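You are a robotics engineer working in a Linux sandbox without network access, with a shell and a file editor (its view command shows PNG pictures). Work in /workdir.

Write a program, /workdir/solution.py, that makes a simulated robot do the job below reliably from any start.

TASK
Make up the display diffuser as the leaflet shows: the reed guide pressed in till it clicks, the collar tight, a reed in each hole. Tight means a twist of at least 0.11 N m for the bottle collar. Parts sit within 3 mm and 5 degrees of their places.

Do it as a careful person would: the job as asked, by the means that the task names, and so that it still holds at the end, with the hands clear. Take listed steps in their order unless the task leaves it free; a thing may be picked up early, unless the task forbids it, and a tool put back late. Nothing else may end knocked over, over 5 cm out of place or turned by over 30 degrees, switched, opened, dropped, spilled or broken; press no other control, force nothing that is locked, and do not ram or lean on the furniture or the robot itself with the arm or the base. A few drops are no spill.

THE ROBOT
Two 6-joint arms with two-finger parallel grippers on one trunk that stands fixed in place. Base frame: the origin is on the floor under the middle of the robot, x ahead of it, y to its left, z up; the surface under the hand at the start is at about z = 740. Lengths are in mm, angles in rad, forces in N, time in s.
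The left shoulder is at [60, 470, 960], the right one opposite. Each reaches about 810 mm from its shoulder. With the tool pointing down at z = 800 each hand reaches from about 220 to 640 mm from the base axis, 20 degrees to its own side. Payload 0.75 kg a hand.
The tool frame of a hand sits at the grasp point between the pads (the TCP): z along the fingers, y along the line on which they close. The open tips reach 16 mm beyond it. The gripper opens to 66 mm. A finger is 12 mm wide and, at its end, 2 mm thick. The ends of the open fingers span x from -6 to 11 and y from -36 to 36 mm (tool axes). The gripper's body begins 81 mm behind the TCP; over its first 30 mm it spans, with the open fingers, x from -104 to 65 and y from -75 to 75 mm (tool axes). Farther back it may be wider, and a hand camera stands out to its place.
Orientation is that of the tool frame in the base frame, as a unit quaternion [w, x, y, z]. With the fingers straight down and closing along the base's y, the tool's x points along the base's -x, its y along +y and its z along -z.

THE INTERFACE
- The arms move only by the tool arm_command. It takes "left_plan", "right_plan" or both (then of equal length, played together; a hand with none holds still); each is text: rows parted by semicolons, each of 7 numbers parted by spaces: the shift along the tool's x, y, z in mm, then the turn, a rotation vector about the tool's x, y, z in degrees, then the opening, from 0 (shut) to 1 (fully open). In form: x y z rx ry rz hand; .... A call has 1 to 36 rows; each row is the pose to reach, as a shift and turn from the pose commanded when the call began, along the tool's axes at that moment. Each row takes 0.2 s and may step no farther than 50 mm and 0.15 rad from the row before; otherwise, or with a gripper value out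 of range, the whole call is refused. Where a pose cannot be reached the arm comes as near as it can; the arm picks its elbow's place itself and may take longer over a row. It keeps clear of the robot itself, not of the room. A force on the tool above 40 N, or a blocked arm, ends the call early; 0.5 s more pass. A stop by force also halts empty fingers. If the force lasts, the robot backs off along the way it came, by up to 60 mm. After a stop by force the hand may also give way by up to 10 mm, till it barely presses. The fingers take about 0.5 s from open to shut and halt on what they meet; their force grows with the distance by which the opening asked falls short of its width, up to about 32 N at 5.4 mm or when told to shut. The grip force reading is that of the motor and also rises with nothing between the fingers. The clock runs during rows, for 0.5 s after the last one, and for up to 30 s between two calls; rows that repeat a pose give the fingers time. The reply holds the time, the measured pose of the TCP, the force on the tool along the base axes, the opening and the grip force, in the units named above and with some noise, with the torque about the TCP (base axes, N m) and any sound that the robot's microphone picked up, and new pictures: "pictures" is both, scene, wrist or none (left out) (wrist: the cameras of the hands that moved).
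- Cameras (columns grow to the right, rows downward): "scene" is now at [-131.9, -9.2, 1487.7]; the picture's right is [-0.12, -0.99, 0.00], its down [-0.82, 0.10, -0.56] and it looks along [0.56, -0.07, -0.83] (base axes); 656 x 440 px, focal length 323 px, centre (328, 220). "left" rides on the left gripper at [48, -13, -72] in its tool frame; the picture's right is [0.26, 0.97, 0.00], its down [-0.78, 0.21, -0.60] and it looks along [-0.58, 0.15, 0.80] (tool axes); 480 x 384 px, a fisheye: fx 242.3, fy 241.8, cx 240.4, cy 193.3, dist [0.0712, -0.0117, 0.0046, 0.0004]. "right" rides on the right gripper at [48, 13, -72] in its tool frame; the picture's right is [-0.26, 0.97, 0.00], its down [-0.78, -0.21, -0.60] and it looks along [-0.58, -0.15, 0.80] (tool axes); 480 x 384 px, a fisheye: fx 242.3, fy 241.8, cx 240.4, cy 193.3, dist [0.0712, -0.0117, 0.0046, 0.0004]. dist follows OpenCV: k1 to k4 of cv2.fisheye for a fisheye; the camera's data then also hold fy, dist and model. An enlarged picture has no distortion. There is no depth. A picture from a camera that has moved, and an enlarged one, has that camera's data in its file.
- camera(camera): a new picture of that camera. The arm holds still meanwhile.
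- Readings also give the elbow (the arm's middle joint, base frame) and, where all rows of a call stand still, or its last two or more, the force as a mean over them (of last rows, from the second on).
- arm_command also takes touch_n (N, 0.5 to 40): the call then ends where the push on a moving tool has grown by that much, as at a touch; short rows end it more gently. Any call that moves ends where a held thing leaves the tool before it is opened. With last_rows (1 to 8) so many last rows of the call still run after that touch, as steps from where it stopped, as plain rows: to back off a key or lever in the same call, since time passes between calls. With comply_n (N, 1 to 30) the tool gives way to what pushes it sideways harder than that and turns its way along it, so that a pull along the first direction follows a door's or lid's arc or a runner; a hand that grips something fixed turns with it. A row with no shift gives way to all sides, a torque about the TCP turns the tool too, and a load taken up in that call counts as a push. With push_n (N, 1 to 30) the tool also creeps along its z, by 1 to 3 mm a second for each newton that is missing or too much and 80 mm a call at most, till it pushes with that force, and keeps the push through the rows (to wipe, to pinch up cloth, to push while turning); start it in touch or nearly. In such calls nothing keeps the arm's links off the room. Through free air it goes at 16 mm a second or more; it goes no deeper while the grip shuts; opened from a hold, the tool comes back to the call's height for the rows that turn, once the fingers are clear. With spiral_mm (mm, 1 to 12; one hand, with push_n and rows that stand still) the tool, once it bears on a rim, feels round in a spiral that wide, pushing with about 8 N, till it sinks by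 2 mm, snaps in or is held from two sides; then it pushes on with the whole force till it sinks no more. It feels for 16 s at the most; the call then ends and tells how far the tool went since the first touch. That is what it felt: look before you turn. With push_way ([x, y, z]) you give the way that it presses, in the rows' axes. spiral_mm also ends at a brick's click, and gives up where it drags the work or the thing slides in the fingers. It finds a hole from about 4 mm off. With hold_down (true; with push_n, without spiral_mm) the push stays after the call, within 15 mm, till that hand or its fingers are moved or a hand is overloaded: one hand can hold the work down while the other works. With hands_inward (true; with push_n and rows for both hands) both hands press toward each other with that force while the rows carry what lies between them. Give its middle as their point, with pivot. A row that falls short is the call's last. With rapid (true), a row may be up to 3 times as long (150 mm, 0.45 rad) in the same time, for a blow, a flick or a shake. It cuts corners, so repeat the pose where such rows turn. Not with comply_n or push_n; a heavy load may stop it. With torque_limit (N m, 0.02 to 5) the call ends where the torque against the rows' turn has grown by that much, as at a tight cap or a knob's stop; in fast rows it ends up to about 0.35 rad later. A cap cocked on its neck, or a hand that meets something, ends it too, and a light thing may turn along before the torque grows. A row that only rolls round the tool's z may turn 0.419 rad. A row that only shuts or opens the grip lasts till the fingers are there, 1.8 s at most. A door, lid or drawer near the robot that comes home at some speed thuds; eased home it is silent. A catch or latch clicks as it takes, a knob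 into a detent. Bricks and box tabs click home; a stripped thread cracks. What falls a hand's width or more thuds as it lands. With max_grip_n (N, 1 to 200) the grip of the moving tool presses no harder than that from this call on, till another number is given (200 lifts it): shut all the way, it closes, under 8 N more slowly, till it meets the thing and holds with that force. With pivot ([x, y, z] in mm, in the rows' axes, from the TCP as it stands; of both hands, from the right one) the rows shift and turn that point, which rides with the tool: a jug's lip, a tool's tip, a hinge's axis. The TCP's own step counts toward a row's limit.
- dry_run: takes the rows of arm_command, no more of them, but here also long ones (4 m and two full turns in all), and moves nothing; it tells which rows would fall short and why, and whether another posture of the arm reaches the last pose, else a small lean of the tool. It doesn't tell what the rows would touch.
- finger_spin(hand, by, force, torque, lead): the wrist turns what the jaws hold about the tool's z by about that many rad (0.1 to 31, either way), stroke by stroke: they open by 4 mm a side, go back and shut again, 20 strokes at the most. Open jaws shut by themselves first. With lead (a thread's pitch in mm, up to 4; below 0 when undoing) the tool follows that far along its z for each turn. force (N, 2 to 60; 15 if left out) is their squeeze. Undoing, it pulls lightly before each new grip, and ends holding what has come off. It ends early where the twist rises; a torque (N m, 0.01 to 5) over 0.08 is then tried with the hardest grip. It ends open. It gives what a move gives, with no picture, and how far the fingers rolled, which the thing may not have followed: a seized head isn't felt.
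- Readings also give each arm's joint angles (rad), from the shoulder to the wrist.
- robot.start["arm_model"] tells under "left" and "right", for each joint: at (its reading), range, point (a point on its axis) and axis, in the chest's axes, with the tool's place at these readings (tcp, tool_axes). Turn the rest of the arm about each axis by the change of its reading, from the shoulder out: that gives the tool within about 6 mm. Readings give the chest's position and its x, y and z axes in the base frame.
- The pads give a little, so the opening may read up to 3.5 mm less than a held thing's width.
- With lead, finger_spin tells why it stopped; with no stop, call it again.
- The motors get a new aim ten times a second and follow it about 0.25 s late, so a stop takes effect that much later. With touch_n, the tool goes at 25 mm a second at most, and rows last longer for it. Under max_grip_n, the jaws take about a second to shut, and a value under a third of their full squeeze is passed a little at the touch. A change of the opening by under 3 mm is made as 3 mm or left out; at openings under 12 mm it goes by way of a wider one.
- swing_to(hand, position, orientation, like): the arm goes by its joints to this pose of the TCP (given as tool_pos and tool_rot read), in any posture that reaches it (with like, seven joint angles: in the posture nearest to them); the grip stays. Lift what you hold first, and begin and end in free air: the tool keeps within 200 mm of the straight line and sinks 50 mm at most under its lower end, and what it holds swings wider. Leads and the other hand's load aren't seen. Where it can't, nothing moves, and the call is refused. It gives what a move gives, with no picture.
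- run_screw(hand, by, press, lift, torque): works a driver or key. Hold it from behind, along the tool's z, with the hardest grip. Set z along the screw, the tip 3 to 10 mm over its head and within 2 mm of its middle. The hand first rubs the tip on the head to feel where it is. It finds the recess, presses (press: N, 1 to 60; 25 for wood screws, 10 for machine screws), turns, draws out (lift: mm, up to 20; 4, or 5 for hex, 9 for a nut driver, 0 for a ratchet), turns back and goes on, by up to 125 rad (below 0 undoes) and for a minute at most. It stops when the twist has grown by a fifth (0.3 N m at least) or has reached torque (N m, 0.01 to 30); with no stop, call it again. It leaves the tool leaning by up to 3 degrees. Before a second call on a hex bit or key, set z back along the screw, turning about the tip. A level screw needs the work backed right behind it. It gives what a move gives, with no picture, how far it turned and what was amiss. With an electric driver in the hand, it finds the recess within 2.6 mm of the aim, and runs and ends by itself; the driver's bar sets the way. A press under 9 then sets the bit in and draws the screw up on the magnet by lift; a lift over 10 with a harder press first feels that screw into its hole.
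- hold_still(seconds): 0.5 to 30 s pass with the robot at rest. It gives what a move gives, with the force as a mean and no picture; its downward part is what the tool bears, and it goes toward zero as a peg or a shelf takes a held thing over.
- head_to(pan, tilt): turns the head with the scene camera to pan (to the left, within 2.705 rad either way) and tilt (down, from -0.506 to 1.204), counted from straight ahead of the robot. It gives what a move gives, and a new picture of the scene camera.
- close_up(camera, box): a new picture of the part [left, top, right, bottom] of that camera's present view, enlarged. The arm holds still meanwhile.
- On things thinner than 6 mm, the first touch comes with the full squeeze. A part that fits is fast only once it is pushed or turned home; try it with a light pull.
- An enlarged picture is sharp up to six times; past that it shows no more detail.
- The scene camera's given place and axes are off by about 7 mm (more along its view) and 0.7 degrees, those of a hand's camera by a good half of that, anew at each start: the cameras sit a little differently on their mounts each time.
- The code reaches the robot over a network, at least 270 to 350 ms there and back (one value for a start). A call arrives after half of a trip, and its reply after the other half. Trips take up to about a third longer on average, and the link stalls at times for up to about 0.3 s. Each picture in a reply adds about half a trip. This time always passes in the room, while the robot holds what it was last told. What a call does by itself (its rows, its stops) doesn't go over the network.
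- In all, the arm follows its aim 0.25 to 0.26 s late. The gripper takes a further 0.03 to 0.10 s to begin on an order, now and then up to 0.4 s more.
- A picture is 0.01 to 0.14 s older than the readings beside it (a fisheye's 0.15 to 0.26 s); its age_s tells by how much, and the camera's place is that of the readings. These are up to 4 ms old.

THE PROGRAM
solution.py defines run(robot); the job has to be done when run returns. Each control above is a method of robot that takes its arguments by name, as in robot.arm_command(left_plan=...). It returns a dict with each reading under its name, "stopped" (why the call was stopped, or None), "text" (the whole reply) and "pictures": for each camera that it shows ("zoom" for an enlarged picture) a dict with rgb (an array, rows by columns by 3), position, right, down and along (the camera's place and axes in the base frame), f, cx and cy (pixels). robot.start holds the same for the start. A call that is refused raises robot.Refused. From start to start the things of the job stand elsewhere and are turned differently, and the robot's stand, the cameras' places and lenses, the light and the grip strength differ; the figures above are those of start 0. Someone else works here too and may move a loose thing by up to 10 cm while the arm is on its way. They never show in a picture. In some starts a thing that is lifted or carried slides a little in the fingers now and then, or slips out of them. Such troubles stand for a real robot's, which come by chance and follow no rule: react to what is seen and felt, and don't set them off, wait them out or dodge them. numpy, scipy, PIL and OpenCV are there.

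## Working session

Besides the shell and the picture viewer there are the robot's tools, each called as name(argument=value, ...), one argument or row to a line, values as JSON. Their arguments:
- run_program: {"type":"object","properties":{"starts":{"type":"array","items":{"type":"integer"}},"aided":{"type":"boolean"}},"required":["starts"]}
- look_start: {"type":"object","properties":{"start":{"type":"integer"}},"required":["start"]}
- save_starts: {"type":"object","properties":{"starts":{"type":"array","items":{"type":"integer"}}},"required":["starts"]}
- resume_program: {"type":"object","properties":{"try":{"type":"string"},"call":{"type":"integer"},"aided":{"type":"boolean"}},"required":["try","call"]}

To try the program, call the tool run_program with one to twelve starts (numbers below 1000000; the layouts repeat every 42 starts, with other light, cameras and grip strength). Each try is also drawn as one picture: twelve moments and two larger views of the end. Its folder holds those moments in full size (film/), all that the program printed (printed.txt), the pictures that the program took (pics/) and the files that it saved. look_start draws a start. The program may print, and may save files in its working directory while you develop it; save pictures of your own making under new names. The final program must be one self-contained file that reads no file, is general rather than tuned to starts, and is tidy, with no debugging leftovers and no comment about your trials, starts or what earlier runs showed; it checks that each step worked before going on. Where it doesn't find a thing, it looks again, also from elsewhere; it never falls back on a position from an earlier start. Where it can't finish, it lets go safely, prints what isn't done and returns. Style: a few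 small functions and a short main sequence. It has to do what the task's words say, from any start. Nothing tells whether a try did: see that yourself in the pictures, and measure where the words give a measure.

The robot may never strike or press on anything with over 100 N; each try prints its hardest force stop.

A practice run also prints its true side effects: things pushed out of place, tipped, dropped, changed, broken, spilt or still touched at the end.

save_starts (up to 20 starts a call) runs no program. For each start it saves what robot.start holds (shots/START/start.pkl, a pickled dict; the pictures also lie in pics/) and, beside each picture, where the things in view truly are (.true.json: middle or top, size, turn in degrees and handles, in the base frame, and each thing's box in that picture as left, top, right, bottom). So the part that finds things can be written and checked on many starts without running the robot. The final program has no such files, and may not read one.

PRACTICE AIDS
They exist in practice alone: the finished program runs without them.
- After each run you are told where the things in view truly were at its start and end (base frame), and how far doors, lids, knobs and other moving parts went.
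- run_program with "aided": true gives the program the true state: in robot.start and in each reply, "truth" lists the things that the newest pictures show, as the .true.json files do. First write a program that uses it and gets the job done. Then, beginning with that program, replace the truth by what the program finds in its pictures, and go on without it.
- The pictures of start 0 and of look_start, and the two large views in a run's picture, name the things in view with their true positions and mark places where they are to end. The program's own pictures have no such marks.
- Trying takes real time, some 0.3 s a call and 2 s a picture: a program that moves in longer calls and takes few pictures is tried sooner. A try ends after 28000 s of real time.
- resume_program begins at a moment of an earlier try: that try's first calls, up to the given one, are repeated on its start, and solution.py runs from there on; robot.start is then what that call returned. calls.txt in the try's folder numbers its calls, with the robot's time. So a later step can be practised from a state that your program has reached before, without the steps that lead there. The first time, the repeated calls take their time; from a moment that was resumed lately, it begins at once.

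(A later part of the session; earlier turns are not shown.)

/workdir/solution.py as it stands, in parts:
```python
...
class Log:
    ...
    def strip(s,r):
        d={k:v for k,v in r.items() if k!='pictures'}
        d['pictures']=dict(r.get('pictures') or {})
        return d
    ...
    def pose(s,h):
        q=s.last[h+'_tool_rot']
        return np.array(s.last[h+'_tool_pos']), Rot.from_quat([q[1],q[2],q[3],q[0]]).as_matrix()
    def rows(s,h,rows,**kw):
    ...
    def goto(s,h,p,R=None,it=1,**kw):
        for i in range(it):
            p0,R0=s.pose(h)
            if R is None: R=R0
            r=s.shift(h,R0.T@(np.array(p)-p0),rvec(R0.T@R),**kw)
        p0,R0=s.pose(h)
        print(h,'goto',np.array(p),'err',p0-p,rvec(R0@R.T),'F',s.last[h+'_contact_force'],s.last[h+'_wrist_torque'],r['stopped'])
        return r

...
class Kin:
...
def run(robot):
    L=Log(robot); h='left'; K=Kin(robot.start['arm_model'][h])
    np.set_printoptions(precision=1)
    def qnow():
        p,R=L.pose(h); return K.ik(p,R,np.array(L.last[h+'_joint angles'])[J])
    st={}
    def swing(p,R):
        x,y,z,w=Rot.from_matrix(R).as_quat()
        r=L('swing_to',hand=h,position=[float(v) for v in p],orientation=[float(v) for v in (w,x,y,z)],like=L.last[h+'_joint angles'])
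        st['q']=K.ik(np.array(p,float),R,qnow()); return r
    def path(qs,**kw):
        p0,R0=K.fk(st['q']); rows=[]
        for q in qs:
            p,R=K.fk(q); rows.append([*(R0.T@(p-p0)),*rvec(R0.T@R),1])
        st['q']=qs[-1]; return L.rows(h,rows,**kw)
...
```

```bash
mkdir -p /workdir/src && cd /workdir/src && cat > p0_head.py <<'EOF'
"""Make up the display diffuser: bottle, reed guide, collar, five reeds."""
import copy
from collections import namedtuple

import cv2
import numpy as np
from scipy.optimize import least_squares
from scipy.spatial.transform import Rotation

UP = np.array([0.0, 0.0, 1.0])


class Failed(Exception):
    """A step cannot be finished."""


# ---------------------------------------------------------------- geometry

def unit(v):
    v = np.asarray(v, float)
    return v / (np.linalg.norm(v, axis=-1, keepdims=True) + 1e-12)


def length(v):
    return np.linalg.norm(v, axis=-1)


def turn(vector):
    return Rotation.from_rotvec(vector).as_matrix()


def turn_of(matrix):
    return Rotation.from_matrix(matrix).as_rotvec()


def turn_onto(a, b):
    """The least turn that takes direction a onto direction b."""
    return turn(unit(np.cross(a, b)) * angle(a, b))


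def angle(a, b):
    return np.arccos(np.clip(np.sum(unit(a) * unit(b), -1), -1, 1))


def heading(azimuth):
    return np.array([np.cos(azimuth), np.sin(azimuth), 0.0])


def frame(axis):
    """A frame whose z is the given axis."""
    x = unit(np.cross([0.31, 0.93, 0.17], axis))
    return np.column_stack([x, np.cross(axis, x), axis])


def line(a, b, count):
    """Points and tangents along a straight edge."""
    a, b = np.array(a, float), np.array(b, float)
    steps = (np.arange(count)[:, None] + 0.5) / count
    return a + steps * (b - a), np.tile(unit(b - a), (count, 1))


def circle(centre, radius, count):
    """Points and tangents round a level circle."""
    a = np.arange(count) * 2 * np.pi / count
    out = np.column_stack([np.cos(a), np.sin(a), 0 * a])
    return np.array(centre) + radius * out, np.cross(UP, out)


def joined(pieces):
    return tuple(np.concatenate(column) for column in zip(*pieces))

EOF
cat > p1_view.py <<'EOF'

# ---------------------------------------------------------------- pictures

class View:
    """A picture with the place p and the axes R of its camera."""

    def __init__(self, picture):
        self.p = np.array(picture['position'], float)
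        axes = np.column_stack([picture['right'], picture['down'], picture['along']])
        self.R = Rotation.from_matrix(axes).as_matrix()
        self.f = np.array([picture['f'], picture.get('fy', picture['f'])])
        self.c = np.array([picture['cx'], picture['cy']]) - 0.5
        self.fisheye = np.r_[1, picture['dist']][::-1] if picture.get('model') == 'fisheye' else None
        self.rgb = picture['rgb']
        self.size = np.array(self.rgb.shape[1::-1])
        self.tone = cv2.GaussianBlur(np.sqrt(self.rgb.astype(np.float32) + 4), (0, 0), 0.7)
        self.hidden = np.zeros(self.rgb.shape[:2], np.uint8)

    def placed(self, p, R):
        view = copy.copy(self)
        view.p, view.R = p, R
        return view

    def moved(self, x):
        return self.placed(self.p + x[:3], turn(x[3:6]) @ self.R)

    def project(self, points):
        c = (points - self.p) @ self.R
        if self.fisheye is None:
            return c[..., :2] / np.maximum(c[..., 2:], 1e-3) * self.f + self.c
        off = np.arctan2(length(c[..., :2]), c[..., 2])
        return unit(c[..., :2]) * (off * np.polyval(self.fisheye, off ** 2))[..., None] * self.f + self.c

    def ray(self, pixels):
        m = (np.asarray(pixels, float) - self.c) / self.f
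        off = np.arctan(length(m))
        for _ in range(0 if self.fisheye is None else 8):
            off = length(m) / np.polyval(self.fisheye, off ** 2)
        return np.concatenate([unit(m) * np.sin(off)[..., None], np.cos(off)[..., None]], -1) @ self.R.T

    def on_level(self, pixels, z):
        rays = self.ray(pixels)
        return self.p + rays * ((z - self.p[2]) / rays[..., 2:])

    def sample(self, image, pixels):
        flat = np.clip(pixels.reshape(-1, 2), -9, 9999).astype(np.float32)
        grid = np.resize(flat, (len(flat) // 512 + 1, 512, 2))
        values = cv2.remap(image, grid, None, cv2.INTER_LINEAR, borderMode=cv2.BORDER_REPLICATE)
        return values.reshape(-1, *image.shape[2:])[:len(flat)].reshape(*pixels.shape[:-1], *image.shape[2:])

    def shows(self, pixels):
        inside = np.all((pixels > 2) & (pixels < self.size - 3), -1)
        return inside & (self.sample(self.hidden, pixels) == 0)

    def normals(self, points, tangents):
        pixels = self.project(points)
        along = unit(self.project(points + 0.1 * tangents) - pixels)
        return pixels, along[..., ::-1] * [-1, 1]

    def nearest_edges(self, pixels, normals, reach):
        """The picture's edge beside each pixel, looked for along its normal, and that edge's strength."""
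        steps = np.arange(-reach - 1, reach + 1.01, 0.5)
        across = pixels[:, None] + steps[:, None] * normals[:, None]
        aside = normals[:, None, ::-1] * [1, -1]
        profile = sum(self.sample(self.tone, across + k * aside) for k in (-1, 0, 1)) / 3
        slope = length(profile[:, 2:] - profile[:, :-2])
        before, here, after = slope[:, :-2], slope[:, 1:-1], slope[:, 2:]
        merit = np.minimum(here, 1 + 0.1 * here) * np.exp(-0.5 * (steps[2:-2] / reach) ** 2)
        merit *= (here >= before) & (here >= after)
        best = np.arange(len(pixels)), merit.argmax(1)
        bend = np.minimum(before[best] - 2 * here[best] + after[best], -1e-6)
        shift = steps[2:-2][best[1]] + 0.25 * (before[best] - after[best]) / bend
        return pixels + shift[:, None] * normals, here[best] * (merit[best] > 0)


Fit = namedtuple('Fit', 'x support count weight')


def fit_edges(model, start, spread, reaches, visible=None, faint=0.25):
    """Fit the numbers x so that the edges model(x) = [(view, points, tangents), ...] lie on the pictures' edges."""
    start, spread = np.array(start, float), np.array(spread, float)
    x = start.copy()

    def gaps(x):
        return np.concatenate([np.sum((view.project(points[use]) - edges) * normals, 1)
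                               for (view, points, _), (use, edges, normals) in zip(model(x), found)])

    for reach in reaches:
        found, count = [], 0
        for view, points, tangents in model(x):
            pixels, normals = view.normals(points, tangents)
            seen = view.shows(pixels) & (visible(x, view, points) if visible else True)
            edges, strength = view.nearest_edges(pixels, normals, reach)
            use = seen & (strength > faint)
            found.append((use, edges[use], normals[use]))
            count += seen.sum()
        gap = gaps(x)
        slopes = np.column_stack([(gaps(x + 1e-3 * d) - gap) / 1e-3 for d in np.diag(spread)])
        step = np.zeros(len(x))
        for width in reach / np.array([2.0, 3, 3, 4, 5, 5]):
            trust = 4 / (1 + ((gap + slopes @ step) / width) ** 2) ** 2
            weight = slopes.T @ (trust[:, None] * slopes)
            step = -np.linalg.solve(weight + np.eye(len(x)), slopes.T @ (trust * gap) + (x - start) / spread)
        x = x + step * spread
    return Fit(x, np.sum(np.abs(gaps(x)) < 0.8) / max(count, 1), count, weight / np.outer(spread, spread))

EOF
cat > p2_arm.py <<'EOF'

# ---------------------------------------------------------------- arms

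UPPER_ARM, FOREARM, HAND = np.array([59.5, 0, 300]), 300.0, 199.75
LOWEST = np.array([-3.05, -1.81, 0.45, -3.05, -1.83, -3.05])
HIGHEST = np.array([3.05, 1.22, 3.10, 3.05, 2.19, 3.05])
JAWS = 66.0


def forward(q):
    """The TCP from the shoulder, and the tool's axes, for one or many sets of joint angles."""
    upper = Rotation.from_euler('ZY', q[..., :2])
    fore = Rotation.from_euler('ZY', np.stack([q[..., 0], q[..., 1] + q[..., 2]], -1))
    R = (fore * Rotation.from_euler('ZYZ', q[..., 3:])).as_matrix()
    return upper.apply(UPPER_ARM) + fore.apply(FOREARM * UP) + HAND * R[..., 2], R


def inverse(p, R, near):
    """Joint angles for one or many tool poses, with the wrist posture nearest to near."""
    wrist = p - HAND * R[..., 2]
    a, b, crook = length(UPPER_ARM), FOREARM, angle(UPPER_ARM, UP)
    bend = np.arccos(np.clip((length(wrist) ** 2 - a * a - b * b) / (2 * a * b), -1, 1))
    waist = np.arctan2(wrist[..., 1], wrist[..., 0])
    shoulder = angle(wrist, UP) - crook - np.arctan2(b * np.sin(bend), a + b * np.cos(bend))
    fore = Rotation.from_euler('ZY', np.stack([waist, shoulder + bend + crook], -1)).as_matrix()
    M = np.swapaxes(fore, -1, -2) @ R
    one, other = (np.stack([waist, shoulder, bend + crook, np.arctan2(s * M[..., 1, 2], s * M[..., 0, 2]),
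                            s * np.arccos(np.clip(M[..., 2, 2], -1, 1)),
                            np.arctan2(s * M[..., 2, 1], -s * M[..., 2, 0])], -1) for s in (1, -1))
    return np.where(np.abs(one - near)[..., 3:4] <= np.abs(other - near)[..., 3:4], one, other)


def gravity_levers(q):
    """How hard gravity bears on each joint, from -1 to 1."""
    fore = q[..., 1] + q[..., 2]
    roll, pitch = q[..., 3], q[..., 4]
    return np.stack([0 * fore, (np.sin(q[..., 1] + 0.2) + np.sin(fore)) / 2, np.sin(fore),
                     -np.sin(fore) * np.sin(roll) * np.sin(pitch),
                     np.sin(fore) * np.cos(pitch) + np.cos(fore) * np.cos(roll) * np.sin(pitch), 0 * fore], -1)


class Arm:
    """One arm. Its joints stick, and read a little wrong; both are made up for here."""

    SPREAD = np.r_[[0.04] * 6, [0.01] * 6, [8.0] * 3, [5.0] * 3, [0.008] * 3]
    PLAY = np.array([3.0, 10.0, 7.0, 4.0, 3.0, 4.0]) * 1e-3

    def __init__(self, robot, name):
        self.robot, self.name = robot, name
        self.side = 1 if name == 'left' else -1
        self.signs = np.array([-self.side, 1, 1, -self.side, 1, -self.side])
        model = robot.start['arm_model'][name]
        self.shoulder = np.add(model['point'][1], np.round(robot.start['chest position']))
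        self.errors = np.zeros(len(self.SPREAD))
        self.sightings = []
        self.opening = JAWS
        self.read(robot.start)
        self.aim, self.droop = self.q.copy(), np.zeros(6)
        p, R = forward(self.q)
        view = View(robot.start['pictures'][name])
        self.mount = R.T @ (view.p - self.shoulder - p), R.T @ view.R

    def read(self, reply):
        self.reply = reply
        w, x, y, z = reply[self.name + '_tool_rot']
        self.q = np.delete(reply[self.name + '_joint angles'], 2) * self.signs
        self.refine(np.array(reply[self.name + '_tool_pos']), Rotation.from_quat([x, y, z, w]).as_matrix(), 2e-3)
        self.width = reply[self.name + '_gripper_width']
        self.force = np.array(reply[self.name + '_contact_force'])
        return reply

    def refine(self, p, R, blur):
        """Sharpen the rounded joint readings with the tool's read pose."""
        places, axes = forward(self.q + np.vstack([np.zeros(6), 1e-4 * np.eye(6)]))
        gaps = np.hstack([(places + self.shoulder - p) / 0.1, turn_of(axes @ R.T) / blur])
        slopes = (gaps[1:] - gaps[0]).T / 1e-4
        self.q = self.q - np.linalg.solve(slopes.T @ slopes + np.eye(6) / 1e-6, slopes.T @ gaps[0])

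    def pose(self, q=None, errors=None):
        """The true pose of the tool."""
        q, e = self.q if q is None else q, self.errors if errors is None else errors
        p, R = forward(q + e[:6] + e[6:12] * gravity_levers(q))
        return p + self.shoulder + e[12:15], R

    def joints(self, p, R, near=None):
        """The joint readings at which the tool truly has this pose."""
        e = self.errors
        q = inverse(p - self.shoulder - e[12:15], R, self.q if near is None else near) - e[:6]
        return q - e[6:12] * gravity_levers(q)

    def camera_pose(self, q=None, errors=None):
        e = self.errors if errors is None else errors
        p, R = self.pose(q, e)
        return p + R @ (self.mount[0] + e[15:18]), R @ turn(e[18:21]) @ self.mount[1]

    def command(self, path, **options):
        """Aim the motors at these joint angles, one after the other."""
        p, R = forward(self.aim)
        places, axes = forward(np.array(path))
        rows = np.hstack([(places - p) @ R, np.degrees(turn_of(R.T @ axes))])
        plan = ';'.join(' '.join('%.3f' % v for v in [*row, self.opening / JAWS]) for row in rows)
        self.read(self.robot.arm_command(**{self.name + '_plan': plan}, **options))
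        self.arrived(path[-1])
        return self.reply

    def arrived(self, aim):
        self.aim = np.array(aim)
        self.droop = np.clip(self.droop, self.aim - self.q - self.PLAY, self.aim - self.q + self.PLAY)

    def swing(self, goal):
        """Go through free air, joint by joint."""
        aim = np.clip(goal + self.droop, LOWEST - [0, 0, 0.2, 0, 0, 0], HIGHEST)
        p, R = forward(aim)
        x, y, z, w = Rotation.from_matrix(R).as_quat().tolist()
        self.read(self.robot.swing_to(hand=self.name, position=(p + self.shoulder).tolist(), orientation=[w, x, y, z],
                                      like=np.insert(aim * self.signs, 2, 0).tolist()))
        self.arrived(aim)

    def lead(self, goal, since):
        """What the aim has to be ahead of the goal for the sticking joints to get there."""
        return self.droop + self.PLAY * np.clip((goal - since) / 0.002, -1, 1)
EOF
cat > ../dev/hook.py <<'EOF'

import pickle, time
np.set_printoptions(precision=2, suppress=True, linewidth=200)
class Recorder:
    def __init__(s, robot):
        s.r=robot; s.start=robot.start; s.Refused=robot.Refused; s.log=[('start',{},dict(robot.start))]; s.truth={}; s.t=0; s.note(robot.start)
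    def note(s,r):
        s.t=r.get('time',s.t)
        if r.get('truth'): s.lasttruth=r['truth']
        for o in r.get('truth') or []: s.truth[o['name']]=o
    def __getattr__(s,name):
        def f(**kw):
            r=getattr(s.r,name)(**kw); s.log.append((name,kw,dict(r))); s.note(r); return r
        return f
    def mark(s,tag,**kw): s.log.append(('mark',{'tag':tag},kw))
    def save(s): pickle.dump(s.log,open('log.pkl','wb'))
EOF
cat > ../dev/e4.py <<'EOF'
def run(robot):
    robot=Recorder(robot); rng=np.random.default_rng(0)
    np.set_printoptions(precision=1)
    try:
        a=Arm(robot,'right')
        def ori(az,pitch): return turn(UP*az)@turn([0,np.pi-pitch,0])
        for p0,R0 in (([390,-60,900],ori(0.9,0.0)),([400,0,1030],ori(0.95,1.57))):
            a.swing(a.joints(np.array(p0),R0,np.zeros(6))); print('q',a.q)
            for mode in range(4):
                res=[]
                for k in range(6):
                    tgt=np.array(p0)+rng.normal(0,6,3); goal=a.joints(tgt,R0); es=[]
                    for it in range(6):
                        err=goal-a.q
                        if mode==0: a.command([goal+a.lead(goal,a.q)])
                        if mode==1: a.command([goal+a.lead(goal,a.q)]*4+[goal+a.droop]); 
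                        if mode==2:
                            l=a.lead(goal,a.q); a.command([goal+a.droop+(l-a.droop)*(1 if it==0 else 0.5)])
                        if mode==3: a.command([goal+a.droop+np.clip(3*err,-a.PLAY,a.PLAY)])
                        es.append(length(a.pose()[0]-tgt))
                        robot.mark('step',mode=mode,goal=goal,q=a.q,aim=a.aim,droop=a.droop)
                    a.command([a.q+a.droop]); es.append(length(a.pose()[0]-tgt))
                    a.read(robot.hold_still(seconds=2)); es.append(length(a.pose()[0]-tgt))
                    res.append(es)
                print('mode',mode); print(np.array(res))
            q=a.q.copy(); 
            for k in range(5):
                a.command([a.aim]); print('zero',(a.q-q)*1000)
    finally: robot.save()
EOF
cat p0_head.py p1_view.py p2_arm.py ../dev/hook.py ../dev/e4.py > ../solution.py
```

```text
(no output)
```

run_program(
  starts=[0],
  aided=true,
)

```text
start 0: the program ran to its end; ended at 588 s after 396 calls; force stops 0; side effects: none; picture: runs/006_start0/film.png
truly, at the start (base frame, mm): diffuser bottle middle [420.0, 200.0, 792.0], turned -90.0 degrees; diffuser reed middle [336.0, -140.0, 762.0], turned -180.0 degrees; diffuser reed middle [358.0, -140.0, 762.0], turned -180.0 degrees; diffuser reed middle [380.0, -140.0, 762.0], turned -180.0 degrees; diffuser reed middle [402.0, -140.0, 762.0], turned -180.0 degrees; diffuser reed middle [424.0, -140.0, 762.0], turned -180.0 degrees; reed guide middle [355.0, 200.0, 756.0], turned -56.0 degrees; bottle collar middle [411.0, 271.0, 761.0], turned 16.0 degrees; diffuser parts board middle [380.0, 50.0, 751.0], turned -90.0 degrees; teak plinth middle [390.0, 70.0, 761.0], turned -90.0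 degrees
truly, at the end (base frame, mm): diffuser bottle middle [420.0, 200.0, 792.0], turned -90.0 degrees; diffuser reed middle [336.0, -140.0, 762.0], turned -180.0 degrees; diffuser reed middle [358.0, -140.0, 762.0], turned -180.0 degrees; diffuser reed middle [380.0, -140.0, 762.0], turned -180.0 degrees; diffuser reed middle [402.0, -140.0, 762.0], turned -180.0 degrees; diffuser reed middle [424.0, -140.0, 762.0], turned -180.0 degrees; reed guide middle [355.0, 200.0, 756.0], turned -56.0 degrees; bottle collar middle [411.0, 271.0, 761.0], turned 16.0 degrees; teak plinth middle [390.0, 70.0, 761.0], turned -90.0 degrees; diffuser parts board middle [380.0, 50.0, 751.0], turned -90.0 degrees; diffuser leaflet middle [733.0, 41.0, 873.0], turned -95.0 degrees
q [ 0.9  0.7  1.1 -0.   1.4  0. ]
mode 0
[[9.  3.7 2.3 1.7 1.3 1.3 3.5 4. ]
 [3.1 1.6 1.7 1.8 1.6 1.2 1.7 1.6]
 [5.3 1.7 1.4 1.3 3.8 2.9 1.5 1.6]
 [2.8 4.  1.7 1.9 1.7 0.9 1.1 0.9]
 [2.9 1.4 0.8 1.2 1.2 1.2 1.8 1.7]
 [1.7 1.  0.9 1.8 0.8 0.5 0.7 0.8]]
mode 1
[[1.2 2.2 1.4 1.8 0.8 1.2 3.1 3.5]
 [6.1 3.8 2.5 1.3 1.1 2.2 0.6 0.7]
 [2.3 2.2 2.  2.  2.  3.  4.3 4.7]
 [3.5 2.7 1.7 1.1 1.1 1.  0.9 1. ]
 [2.7 2.1 1.2 1.  0.6 0.7 0.6 0.8]
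 [2.9 1.8 2.2 1.6 1.6 2.5 2.4 2.7]]
mode 2
[[4.1 2.3 1.  1.7 1.6 0.7 1.7 1.7]
 [3.3 2.8 2.5 1.9 1.8 1.6 1.7 2.1]
 [1.5 1.1 1.9 1.8 2.  1.5 0.7 1.3]
 [9.1 0.2 3.1 1.5 1.4 1.4 1.7 0.9]
 [6.7 1.2 1.3 0.5 0.6 0.4 0.4 0.3]
 [3.8 1.7 2.1 1.2 1.3 0.9 0.3 0.2]]
mode 3
[[3.7 1.1 3.8 4.  1.1 1.2 1.5 1.8]
 [4.1 2.4 2.2 2.2 2.  2.2 2.6 2.6]
 [7.2 2.7 3.  2.8 0.5 0.2 0.4 0.3]
 [2.3 2.6 2.3 2.  0.3 0.6 0.7 0.9]
 [1.8 2.8 2.4 4.4 3.  0.7 1.3 1.1]
 [2.3 2.6 2.2 1.1 1.4 1.2 1.1 1.3]]
zero [-0.1  0.1 -0.1 -0.1 -0.1 -0. ]
zero [-0.2  0.4 -0.8 -0.1  0.8 -0. ]
zero [-0.4  0.5 -0.9 -0.1  0.7 -0.1]
zero [-0.4  0.3 -0.9 -0.1  0.7 -0.1]
zero [-0.4  0.3 -0.9 -0.1  0.7 -0.1]
q [ 0.9  0.3  2.  -0.  -0.7  0. ]
mode 0
[[4.2 1.7 1.6 1.5 1.3 0.1 0.2 0.2]
 [2.3 1.6 0.8 0.5 1.3 2.  2.2 2.5]
 [3.  1.4 0.5 2.4 0.8 1.1 1.  1.4]
 [3.8 0.7 1.  1.2 0.6 1.2 1.2 1.6]
 [2.3 1.8 3.3 1.7 1.2 1.5 1.5 1.3]
 [5.  0.6 0.3 2.2 2.  1.7 2.2 2.9]]
mode 1
[[5.1 2.4 2.8 2.7 2.8 4.  3.  3.6]
 [3.  2.1 1.  1.9 1.9 1.2 1.5 2.2]
 [2.7 2.5 1.3 2.8 1.1 2.7 3.  3.3]
 [1.6 3.9 3.1 2.7 2.6 3.1 3.1 3.6]
 [3.2 1.5 3.1 2.1 1.6 2.8 2.4 3. ]
 [2.1 1.7 2.1 2.8 3.  2.6 2.5 2.9]]
mode 2
[[4.5 3.5 1.9 1.  1.  1.  1.  1.1]
 [3.9 3.2 2.1 0.9 1.1 0.9 1.  1.1]
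 [4.4 3.6 3.9 1.3 2.1 2.2 2.5 3. ]
 [5.1 5.7 3.3 2.  1.6 1.5 1.6 1.8]
 [1.2 0.8 0.2 0.5 0.3 2.5 2.1 2. ]
 [3.6 1.6 1.2 0.3 0.3 0.4 0.8 1. ]]
mode 3
[[1.9 2.8 2.6 1.9 2.3 1.7 0.6 1.5]
 [0.7 0.5 0.8 0.3 0.3 1.  0.9 0.7]
 [3.8 0.7 1.  0.7 0.7 0.5 0.4 0.5]
 [3.8 1.3 1.9 1.6 1.5 1.4 1.8 2.3]
 [1.7 1.9 0.6 1.9 0.9 1.2 1.3 1. ]
 [3.8 2.5 1.4 1.9 0.6 0.5 0.6 0.5]]
zero [-0.2 -0.1  0.1  0.  -0.  -0. ]
zero [-0.2 -0.2  0.  -0.   0.1 -0.2]
zero [-0.4  0.2 -0.3 -0.  -0.3 -0.2]
zero [-0.5  0.4 -0.5 -0.  -0.3 -0.3]
zero [-0.5  0.4 -0.5  0.2 -0.6 -0.2]
```

```bash
cd /workdir; cat runs/006_start0/printed.txt
```

```text
q [ 0.9  0.7  1.1 -0.   1.4  0. ]
mode 0
[[9.  3.7 2.3 1.7 1.3 1.3 3.5 4. ]
 [3.1 1.6 1.7 1.8 1.6 1.2 1.7 1.6]
 [5.3 1.7 1.4 1.3 3.8 2.9 1.5 1.6]
 [2.8 4.  1.7 1.9 1.7 0.9 1.1 0.9]
 [2.9 1.4 0.8 1.2 1.2 1.2 1.8 1.7]
 [1.7 1.  0.9 1.8 0.8 0.5 0.7 0.8]]
mode 1
[[1.2 2.2 1.4 1.8 0.8 1.2 3.1 3.5]
 [6.1 3.8 2.5 1.3 1.1 2.2 0.6 0.7]
 [2.3 2.2 2.  2.  2.  3.  4.3 4.7]
 [3.5 2.7 1.7 1.1 1.1 1.  0.9 1. ]
 [2.7 2.1 1.2 1.  0.6 0.7 0.6 0.8]
 [2.9 1.8 2.2 1.6 1.6 2.5 2.4 2.7]]
mode 2
[[4.1 2.3 1.  1.7 1.6 0.7 1.7 1.7]
 [3.3 2.8 2.5 1.9 1.8 1.6 1.7 2.1]
 [1.5 1.1 1.9 1.8 2.  1.5 0.7 1.3]
 [9.1 0.2 3.1 1.5 1.4 1.4 1.7 0.9]
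 [6.7 1.2 1.3 0.5 0.6 0.4 0.4 0.3]
 [3.8 1.7 2.1 1.2 1.3 0.9 0.3 0.2]]
mode 3
[[3.7 1.1 3.8 4.  1.1 1.2 1.5 1.8]
 [4.1 2.4 2.2 2.2 2.  2.2 2.6 2.6]
 [7.2 2.7 3.  2.8 0.5 0.2 0.4 0.3]
 [2.3 2.6 2.3 2.  0.3 0.6 0.7 0.9]
 [1.8 2.8 2.4 4.4 3.  0.7 1.3 1.1]
 [2.3 2.6 2.2 1.1 1.4 1.2 1.1 1.3]]
zero [-0.1  0.1 -0.1 -0.1 -0.1 -0. ]
zero [-0.2  0.4 -0.8 -0.1  0.8 -0. ]
zero [-0.4  0.5 -0.9 -0.1  0.7 -0.1]
zero [-0.4  0.3 -0.9 -0.1  0.7 -0.1]
zero [-0.4  0.3 -0.9 -0.1  0.7 -0.1]
q [ 0.9  0.3  2.  -0.  -0.7  0. ]
mode 0
[[4.2 1.7 1.6 1.5 1.3 0.1 0.2 0.2]
 [2.3 1.6 0.8 0.5 1.3 2.  2.2 2.5]
 [3.  1.4 0.5 2.4 0.8 1.1 1.  1.4]
 [3.8 0.7 1.  1.2 0.6 1.2 1.2 1.6]
 [2.3 1.8 3.3 1.7 1.2 1.5 1.5 1.3]
 [5.  0.6 0.3 2.2 2.  1.7 2.2 2.9]]
mode 1
[[5.1 2.4 2.8 2.7 2.8 4.  3.  3.6]
 [3.  2.1 1.  1.9 1.9 1.2 1.5 2.2]
 [2.7 2.5 1.3 2.8 1.1 2.7 3.  3.3]
 [1.6 3.9 3.1 2.7 2.6 3.1 3.1 3.6]
 [3.2 1.5 3.1 2.1 1.6 2.8 2.4 3. ]
 [2.1 1.7 2.1 2.8 3.  2.6 2.5 2.9]]
mode 2
[[4.5 3.5 1.9 1.  1.  1.  1.  1.1]
 [3.9 3.2 2.1 0.9 1.1 0.9 1.  1.1]
 [4.4 3.6 3.9 1.3 2.1 2.2 2.5 3. ]
 [5.1 5.7 3.3 2.  1.6 1.5 1.6 1.8]
 [1.2 0.8 0.2 0.5 0.3 2.5 2.1 2. ]
 [3.6 1.6 1.2 0.3 0.3 0.4 0.8 1. ]]
mode 3
[[1.9 2.8 2.6 1.9 2.3 1.7 0.6 1.5]
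 [0.7 0.5 0.8 0.3 0.3 1.  0.9 0.7]
 [3.8 0.7 1.  0.7 0.7 0.5 0.4 0.5]
 [3.8 1.3 1.9 1.6 1.5 1.4 1.8 2.3]
 [1.7 1.9 0.6 1.9 0.9 1.2 1.3 1. ]
 [3.8 2.5 1.4 1.9 0.6 0.5 0.6 0.5]]
zero [-0.2 -0.1  0.1  0.  -0.  -0. ]
zero [-0.2 -0.2  0.  -0.   0.1 -0.2]
zero [-0.4  0.2 -0.3 -0.  -0.3 -0.2]
zero [-0.5  0.4 -0.5 -0.  -0.3 -0.3]
zero [-0.5  0.4 -0.5  0.2 -0.6 -0.2]
```

```bash
cd /workdir; ls -la . src dev runs; cat src/p0_head.py src/p1_view.py
```

```text
.:
total 48
drwxr-xr-x  8 agent agent  4096 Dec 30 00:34 .
drwxr-xr-x 22 root  root   4096 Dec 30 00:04 ..
drwxr-xr-x  2 agent agent  4096 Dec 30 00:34 dev
drwxr-xr-x  2 agent agent  4096 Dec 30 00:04 pics
drwxr-xr-x  9 agent agent  4096 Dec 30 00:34 runs
drwxr-xr-x 22 agent agent  4096 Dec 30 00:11 shots
-rw-r--r--  1 agent agent 15348 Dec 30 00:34 solution.py
drwxr-xr-x  2 agent agent  4096 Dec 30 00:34 src
drwxr-xr-x  3 agent agent  4096 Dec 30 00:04 start0

dev:
total 64
drwxr-xr-x 2 agent agent 4096 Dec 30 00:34 .
drwxr-xr-x 8 agent agent 4096 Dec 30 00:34 ..
-rw-r--r-- 1 agent agent  646 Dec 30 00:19 a1.py
-rw-r--r-- 1 agent agent  867 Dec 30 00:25 a2.py
-rw-r--r-- 1 agent agent  780 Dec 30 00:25 a3.py
-rw-r--r-- 1 agent agent 1510 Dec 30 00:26 a4.py
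-rw-r--r-- 1 agent agent 2642 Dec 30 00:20 base.py
-rw-r--r-- 1 agent agent 1067 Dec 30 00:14 e1.py
-rw-r--r-- 1 agent agent 1534 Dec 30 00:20 e2.py
-rw-r--r-- 1 agent agent 2122 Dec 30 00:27 e3.py
-rw-r--r-- 1 agent agent 1590 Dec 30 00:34 e4.py
-rw-r--r-- 1 agent agent  711 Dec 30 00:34 hook.py
-rw-r--r-- 1 agent agent 1322 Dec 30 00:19 kin.py
-rw-r--r-- 1 agent agent  757 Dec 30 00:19 mont.py
-rw-r--r-- 1 agent agent 6592 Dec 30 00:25 vis.py

runs:
total 36
drwxr-xr-x 9 agent agent 4096 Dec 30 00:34 .
drwxr-xr-x 8 agent agent 4096 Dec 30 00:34 ..
drwxr-xr-x 4 agent agent 4096 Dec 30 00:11 002_start0
drwxr-xr-x 4 agent agent 4096 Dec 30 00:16 003_start0
drwxr-xr-x 4 agent agent 4096 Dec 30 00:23 004_start0
drwxr-xr-x 4 agent agent 4096 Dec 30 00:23 004_start11
drwxr-xr-x 4 agent agent 4096 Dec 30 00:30 005_start0
drwxr-xr-x 4 agent agent 4096 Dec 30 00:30 005_start6
drwxr-xr-x 4 agent agent 4096 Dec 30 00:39 006_start0

src:
total 28
drwxr-xr-x 2 agent agent 4096 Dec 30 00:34 .
drwxr-xr-x 8 agent agent 4096 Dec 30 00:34 ..
-rw-r--r-- 1 agent agent 1800 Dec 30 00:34 p0_head.py
-rw-r--r-- 1 agent agent 5226 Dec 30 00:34 p1_view.py
-rw-r--r-- 1 agent agent 6021 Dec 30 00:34 p2_arm.py
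"""Make up the display diffuser: bottle, reed guide, collar, five reeds."""
import copy
from collections import namedtuple

import cv2
import numpy as np
from scipy.optimize import least_squares
from scipy.spatial.transform import Rotation

UP = np.array([0.0, 0.0, 1.0])


class Failed(Exception):
    """A step cannot be finished."""


# ---------------------------------------------------------------- geometry

def unit(v):
    v = np.asarray(v, float)
    return v / (np.linalg.norm(v, axis=-1, keepdims=True) + 1e-12)


def length(v):
    return np.linalg.norm(v, axis=-1)


def turn(vector):
    return Rotation.from_rotvec(vector).as_matrix()


def turn_of(matrix):
    return Rotation.from_matrix(matrix).as_rotvec()


def turn_onto(a, b):
    """The least turn that takes direction a onto direction b."""
    return turn(unit(np.cross(a, b)) * angle(a, b))


def angle(a, b):
    return np.arccos(np.clip(np.sum(unit(a) * unit(b), -1), -1, 1))


def heading(azimuth):
    return np.array([np.cos(azimuth), np.sin(azimuth), 0.0])


def frame(axis):
    """A frame whose z is the given axis."""
    x = unit(np.cross([0.31, 0.93, 0.17], axis))
    return np.column_stack([x, np.cross(axis, x), axis])


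def line(a, b, count):
    """Points and tangents along a straight edge."""
    a, b = np.array(a, float), np.array(b, float)
    steps = (np.arange(count)[:, None] + 0.5) / count
    return a + steps * (b - a), np.tile(unit(b - a), (count, 1))


def circle(centre, radius, count):
    """Points and tangents round a level circle."""
    a = np.arange(count) * 2 * np.pi / count
    out = np.column_stack([np.cos(a), np.sin(a), 0 * a])
    return np.array(centre) + radius * out, np.cross(UP, out)


def joined(pieces):
    return tuple(np.concatenate(column) for column in zip(*pieces))


# ---------------------------------------------------------------- pictures

class View:
    """A picture with the place p and the axes R of its camera."""

    def __init__(self, picture):
        self.p = np.array(picture['position'], float)
        axes = np.column_stack([picture['right'], picture['down'], picture['along']])
        self.R = Rotation.from_matrix(axes).as_matrix()
        self.f = np.array([picture['f'], picture.get('fy', picture['f'])])
        self.c = np.array([picture['cx'], picture['cy']]) - 0.5
        self.fisheye = np.r_[1, picture['dist']][::-1] if picture.get('model') == 'fisheye' else None
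        self.rgb = picture['rgb']
        self.size = np.array(self.rgb.shape[1::-1])
        self.tone = cv2.GaussianBlur(np.sqrt(self.rgb.astype(np.float32) + 4), (0, 0), 0.7)
        self.hidden = np.zeros(self.rgb.shape[:2], np.uint8)

    def placed(self, p, R):
        view = copy.copy(self)
        view.p, view.R = p, R
        return view

    def moved(self, x):
        return self.placed(self.p + x[:3], turn(x[3:6]) @ self.R)

    def project(self, points):
        c = (points - self.p) @ self.R
        if self.fisheye is None:
            return c[..., :2] / np.maximum(c[..., 2:], 1e-3) * self.f + self.c
        off = np.arctan2(length(c[..., :2]), c[..., 2])
        return unit(c[..., :2]) * (off * np.polyval(self.fisheye, off ** 2))[..., None] * self.f + self.c

    def ray(self, pixels):
        m = (np.asarray(pixels, float) - self.c) / self.f
        off = np.arctan(length(m))
        for _ in range(0 if self.fisheye is None else 8):
            off = length(m) / np.polyval(self.fisheye, off ** 2)
        return np.concatenate([unit(m) * np.sin(off)[..., None], np.cos(off)[..., None]], -1) @ self.R.T

    def on_level(self, pixels, z):
        rays = self.ray(pixels)
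        return self.p + rays * ((z - self.p[2]) / rays[..., 2:])

    def sample(self, image, pixels):
        flat = np.clip(pixels.reshape(-1, 2), -9, 9999).astype(np.float32)
        grid = np.resize(flat, (len(flat) // 512 + 1, 512, 2))
        values = cv2.remap(image, grid, None, cv2.INTER_LINEAR, borderMode=cv2.BORDER_REPLICATE)
        return values.reshape(-1, *image.shape[2:])[:len(flat)].reshape(*pixels.shape[:-1], *image.shape[2:])

    def shows(self, pixels):
        inside = np.all((pixels > 2) & (pixels < self.size - 3), -1)
        return inside & (self.sample(self.hidden, pixels) == 0)

    def normals(self, points, tangents):
        pixels = self.project(points)
        along = unit(self.project(points + 0.1 * tangents) - pixels)
        return pixels, along[..., ::-1] * [-1, 1]

    def nearest_edges(self, pixels, normals, reach):
        """The picture's edge beside each pixel, looked for along its normal, and that edge's strength."""
        steps = np.arange(-reach - 1, reach + 1.01, 0.5)
        across = pixels[:, None] + steps[:, None] * normals[:, None]
        aside = normals[:, None, ::-1] * [1, -1]
        profile = sum(self.sample(self.tone, across + k * aside) for k in (-1, 0, 1)) / 3
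        slope = length(profile[:, 2:] - profile[:, :-2])
        before, here, after = slope[:, :-2], slope[:, 1:-1], slope[:, 2:]
        merit = np.minimum(here, 1 + 0.1 * here) * np.exp(-0.5 * (steps[2:-2] / reach) ** 2)
        merit *= (here >= before) & (here >= after)
        best = np.arange(len(pixels)), merit.argmax(1)
        bend = np.minimum(before[best] - 2 * here[best] + after[best], -1e-6)
        shift = steps[2:-2][best[1]] + 0.25 * (before[best] - after[best]) / bend
        return pixels + shift[:, None] * normals, here[best] * (merit[best] > 0)


Fit = namedtuple('Fit', 'x support count weight')


def fit_edges(model, start, spread, reaches, visible=None, faint=0.25):
    """Fit the numbers x so that the edges model(x) = [(view, points, tangents), ...] lie on the pictures' edges."""
    start, spread = np.array(start, float), np.array(spread, float)
    x = start.copy()

    def gaps(x):
        return np.concatenate([np.sum((view.project(points[use]) - edges) * normals, 1)
                               for (view, points, _), (use, edges, normals) in zip(model(x), found)])

    for reach in reaches:
        found, count = [], 0
        for view, points, tangents in model(x):
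            pixels, normals = view.normals(points, tangents)
            seen = view.shows(pixels) & (visible(x, view, points) if visible else True)
            edges, strength = view.nearest_edges(pixels, normals, reach)
            use = seen & (strength > faint)
            found.append((use, edges[use], normals[use]))
            count += seen.sum()
        gap = gaps(x)
        slopes = np.column_stack([(gaps(x + 1e-3 * d) - gap) / 1e-3 for d in np.diag(spread)])
        step = np.zeros(len(x))
        for width in reach / np.array([2.0, 3, 3, 4, 5, 5]):
            trust = 4 / (1 + ((gap + slopes @ step) / width) ** 2) ** 2
            weight = slopes.T @ (trust[:, None] * slopes)
            step = -np.linalg.solve(weight + np.eye(len(x)), slopes.T @ (trust * gap) + (x - start) / spread)
        x = x + step * spread
    return Fit(x, np.sum(np.abs(gaps(x)) < 0.8) / max(count, 1), count, weight / np.outer(spread, spread))
```

```bash
cd /workdir; cat src/p2_arm.py; cat dev/hook.py
```

```text
# ---------------------------------------------------------------- arms

UPPER_ARM, FOREARM, HAND = np.array([59.5, 0, 300]), 300.0, 199.75
LOWEST = np.array([-3.05, -1.81, 0.45, -3.05, -1.83, -3.05])
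HIGHEST = np.array([3.05, 1.22, 3.10, 3.05, 2.19, 3.05])
JAWS = 66.0


def forward(q):
    """The TCP from the shoulder, and the tool's axes, for one or many sets of joint angles."""
    upper = Rotation.from_euler('ZY', q[..., :2])
    fore = Rotation.from_euler('ZY', np.stack([q[..., 0], q[..., 1] + q[..., 2]], -1))
    R = (fore * Rotation.from_euler('ZYZ', q[..., 3:])).as_matrix()
    return upper.apply(UPPER_ARM) + fore.apply(FOREARM * UP) + HAND * R[..., 2], R


def inverse(p, R, near):
    """Joint angles for one or many tool poses, with the wrist posture nearest to near."""
    wrist = p - HAND * R[..., 2]
    a, b, crook = length(UPPER_ARM), FOREARM, angle(UPPER_ARM, UP)
    bend = np.arccos(np.clip((length(wrist) ** 2 - a * a - b * b) / (2 * a * b), -1, 1))
    waist = np.arctan2(wrist[..., 1], wrist[..., 0])
    shoulder = angle(wrist, UP) - crook - np.arctan2(b * np.sin(bend), a + b * np.cos(bend))
    fore = Rotation.from_euler('ZY', np.stack([waist, shoulder + bend + crook], -1)).as_matrix()
    M = np.swapaxes(fore, -1, -2) @ R
    one, other = (np.stack([waist, shoulder, bend + crook, np.arctan2(s * M[..., 1, 2], s * M[..., 0, 2]),
                            s * np.arccos(np.clip(M[..., 2, 2], -1, 1)),
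                            np.arctan2(s * M[..., 2, 1], -s * M[..., 2, 0])], -1) for s in (1, -1))
    return np.where(np.abs(one - near)[..., 3:4] <= np.abs(other - near)[..., 3:4], one, other)


def gravity_levers(q):
    """How hard gravity bears on each joint, from -1 to 1."""
    fore = q[..., 1] + q[..., 2]
    roll, pitch = q[..., 3], q[..., 4]
    return np.stack([0 * fore, (np.sin(q[..., 1] + 0.2) + np.sin(fore)) / 2, np.sin(fore),
                     -np.sin(fore) * np.sin(roll) * np.sin(pitch),
                     np.sin(fore) * np.cos(pitch) + np.cos(fore) * np.cos(roll) * np.sin(pitch), 0 * fore], -1)


class Arm:
    """One arm. Its joints stick, and read a little wrong; both are made up for here."""

    SPREAD = np.r_[[0.04] * 6, [0.01] * 6, [8.0] * 3, [5.0] * 3, [0.008] * 3]
    PLAY = np.array([3.0, 10.0, 7.0, 4.0, 3.0, 4.0]) * 1e-3

    def __init__(self, robot, name):
        self.robot, self.name = robot, name
        self.side = 1 if name == 'left' else -1
        self.signs = np.array([-self.side, 1, 1, -self.side, 1, -self.side])
        model = robot.start['arm_model'][name]
        self.shoulder = np.add(model['point'][1], np.round(robot.start['chest position']))
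        self.errors = np.zeros(len(self.SPREAD))
        self.sightings = []
        self.opening = JAWS
        self.read(robot.start)
        self.aim, self.droop = self.q.copy(), np.zeros(6)
        p, R = forward(self.q)
        view = View(robot.start['pictures'][name])
        self.mount = R.T @ (view.p - self.shoulder - p), R.T @ view.R

    def read(self, reply):
        self.reply = reply
        w, x, y, z = reply[self.name + '_tool_rot']
        self.q = np.delete(reply[self.name + '_joint angles'], 2) * self.signs
        self.refine(np.array(reply[self.name + '_tool_pos']), Rotation.from_quat([x, y, z, w]).as_matrix(), 2e-3)
        self.width = reply[self.name + '_gripper_width']
        self.force = np.array(reply[self.name + '_contact_force'])
        return reply

    def refine(self, p, R, blur):
        """Sharpen the rounded joint readings with the tool's read pose."""
        places, axes = forward(self.q + np.vstack([np.zeros(6), 1e-4 * np.eye(6)]))
        gaps = np.hstack([(places + self.shoulder - p) / 0.1, turn_of(axes @ R.T) / blur])
        slopes = (gaps[1:] - gaps[0]).T / 1e-4
        self.q = self.q - np.linalg.solve(slopes.T @ slopes + np.eye(6) / 1e-6, slopes.T @ gaps[0])

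    def pose(self, q=None, errors=None):
        """The true pose of the tool."""
        q, e = self.q if q is None else q, self.errors if errors is None else errors
        p, R = forward(q + e[:6] + e[6:12] * gravity_levers(q))
        return p + self.shoulder + e[12:15], R

    def joints(self, p, R, near=None):
        """The joint readings at which the tool truly has this pose."""
        e = self.errors
        q = inverse(p - self.shoulder - e[12:15], R, self.q if near is None else near) - e[:6]
        return q - e[6:12] * gravity_levers(q)

    def camera_pose(self, q=None, errors=None):
        e = self.errors if errors is None else errors
        p, R = self.pose(q, e)
        return p + R @ (self.mount[0] + e[15:18]), R @ turn(e[18:21]) @ self.mount[1]

    def command(self, path, **options):
        """Aim the motors at these joint angles, one after the other."""
        p, R = forward(self.aim)
        places, axes = forward(np.array(path))
        rows = np.hstack([(places - p) @ R, np.degrees(turn_of(R.T @ axes))])
        plan = ';'.join(' '.join('%.3f' % v for v in [*row, self.opening / JAWS]) for row in rows)
        self.read(self.robot.arm_command(**{self.name + '_plan': plan}, **options))
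        self.arrived(path[-1])
        return self.reply

    def arrived(self, aim):
        self.aim = np.array(aim)
        self.droop = np.clip(self.droop, self.aim - self.q - self.PLAY, self.aim - self.q + self.PLAY)

    def swing(self, goal):
        """Go through free air, joint by joint."""
        aim = np.clip(goal + self.droop, LOWEST - [0, 0, 0.2, 0, 0, 0], HIGHEST)
        p, R = forward(aim)
        x, y, z, w = Rotation.from_matrix(R).as_quat().tolist()
        self.read(self.robot.swing_to(hand=self.name, position=(p + self.shoulder).tolist(), orientation=[w, x, y, z],
                                      like=np.insert(aim * self.signs, 2, 0).tolist()))
        self.arrived(aim)

    def lead(self, goal, since):
        """What the aim has to be ahead of the goal for the sticking joints to get there."""
        return self.droop + self.PLAY * np.clip((goal - since) / 0.002, -1, 1)

import pickle, time
np.set_printoptions(precision=2, suppress=True, linewidth=200)
class Recorder:
    def __init__(s, robot):
        s.r=robot; s.start=robot.start; s.Refused=robot.Refused; s.log=[('start',{},dict(robot.start))]; s.truth={}; s.t=0; s.note(robot.start)
    def note(s,r):
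        s.t=r.get('time',s.t)
        if r.get('truth'): s.lasttruth=r['truth']
        for o in r.get('truth') or []: s.truth[o['name']]=o
    def __getattr__(s,name):
        def f(**kw):
            r=getattr(s.r,name)(**kw); s.log.append((name,kw,dict(r))); s.note(r); return r
        return f
    def mark(s,tag,**kw): s.log.append(('mark',{'tag':tag},kw))
    def save(s): pickle.dump(s.log,open('log.pkl','wb'))
```

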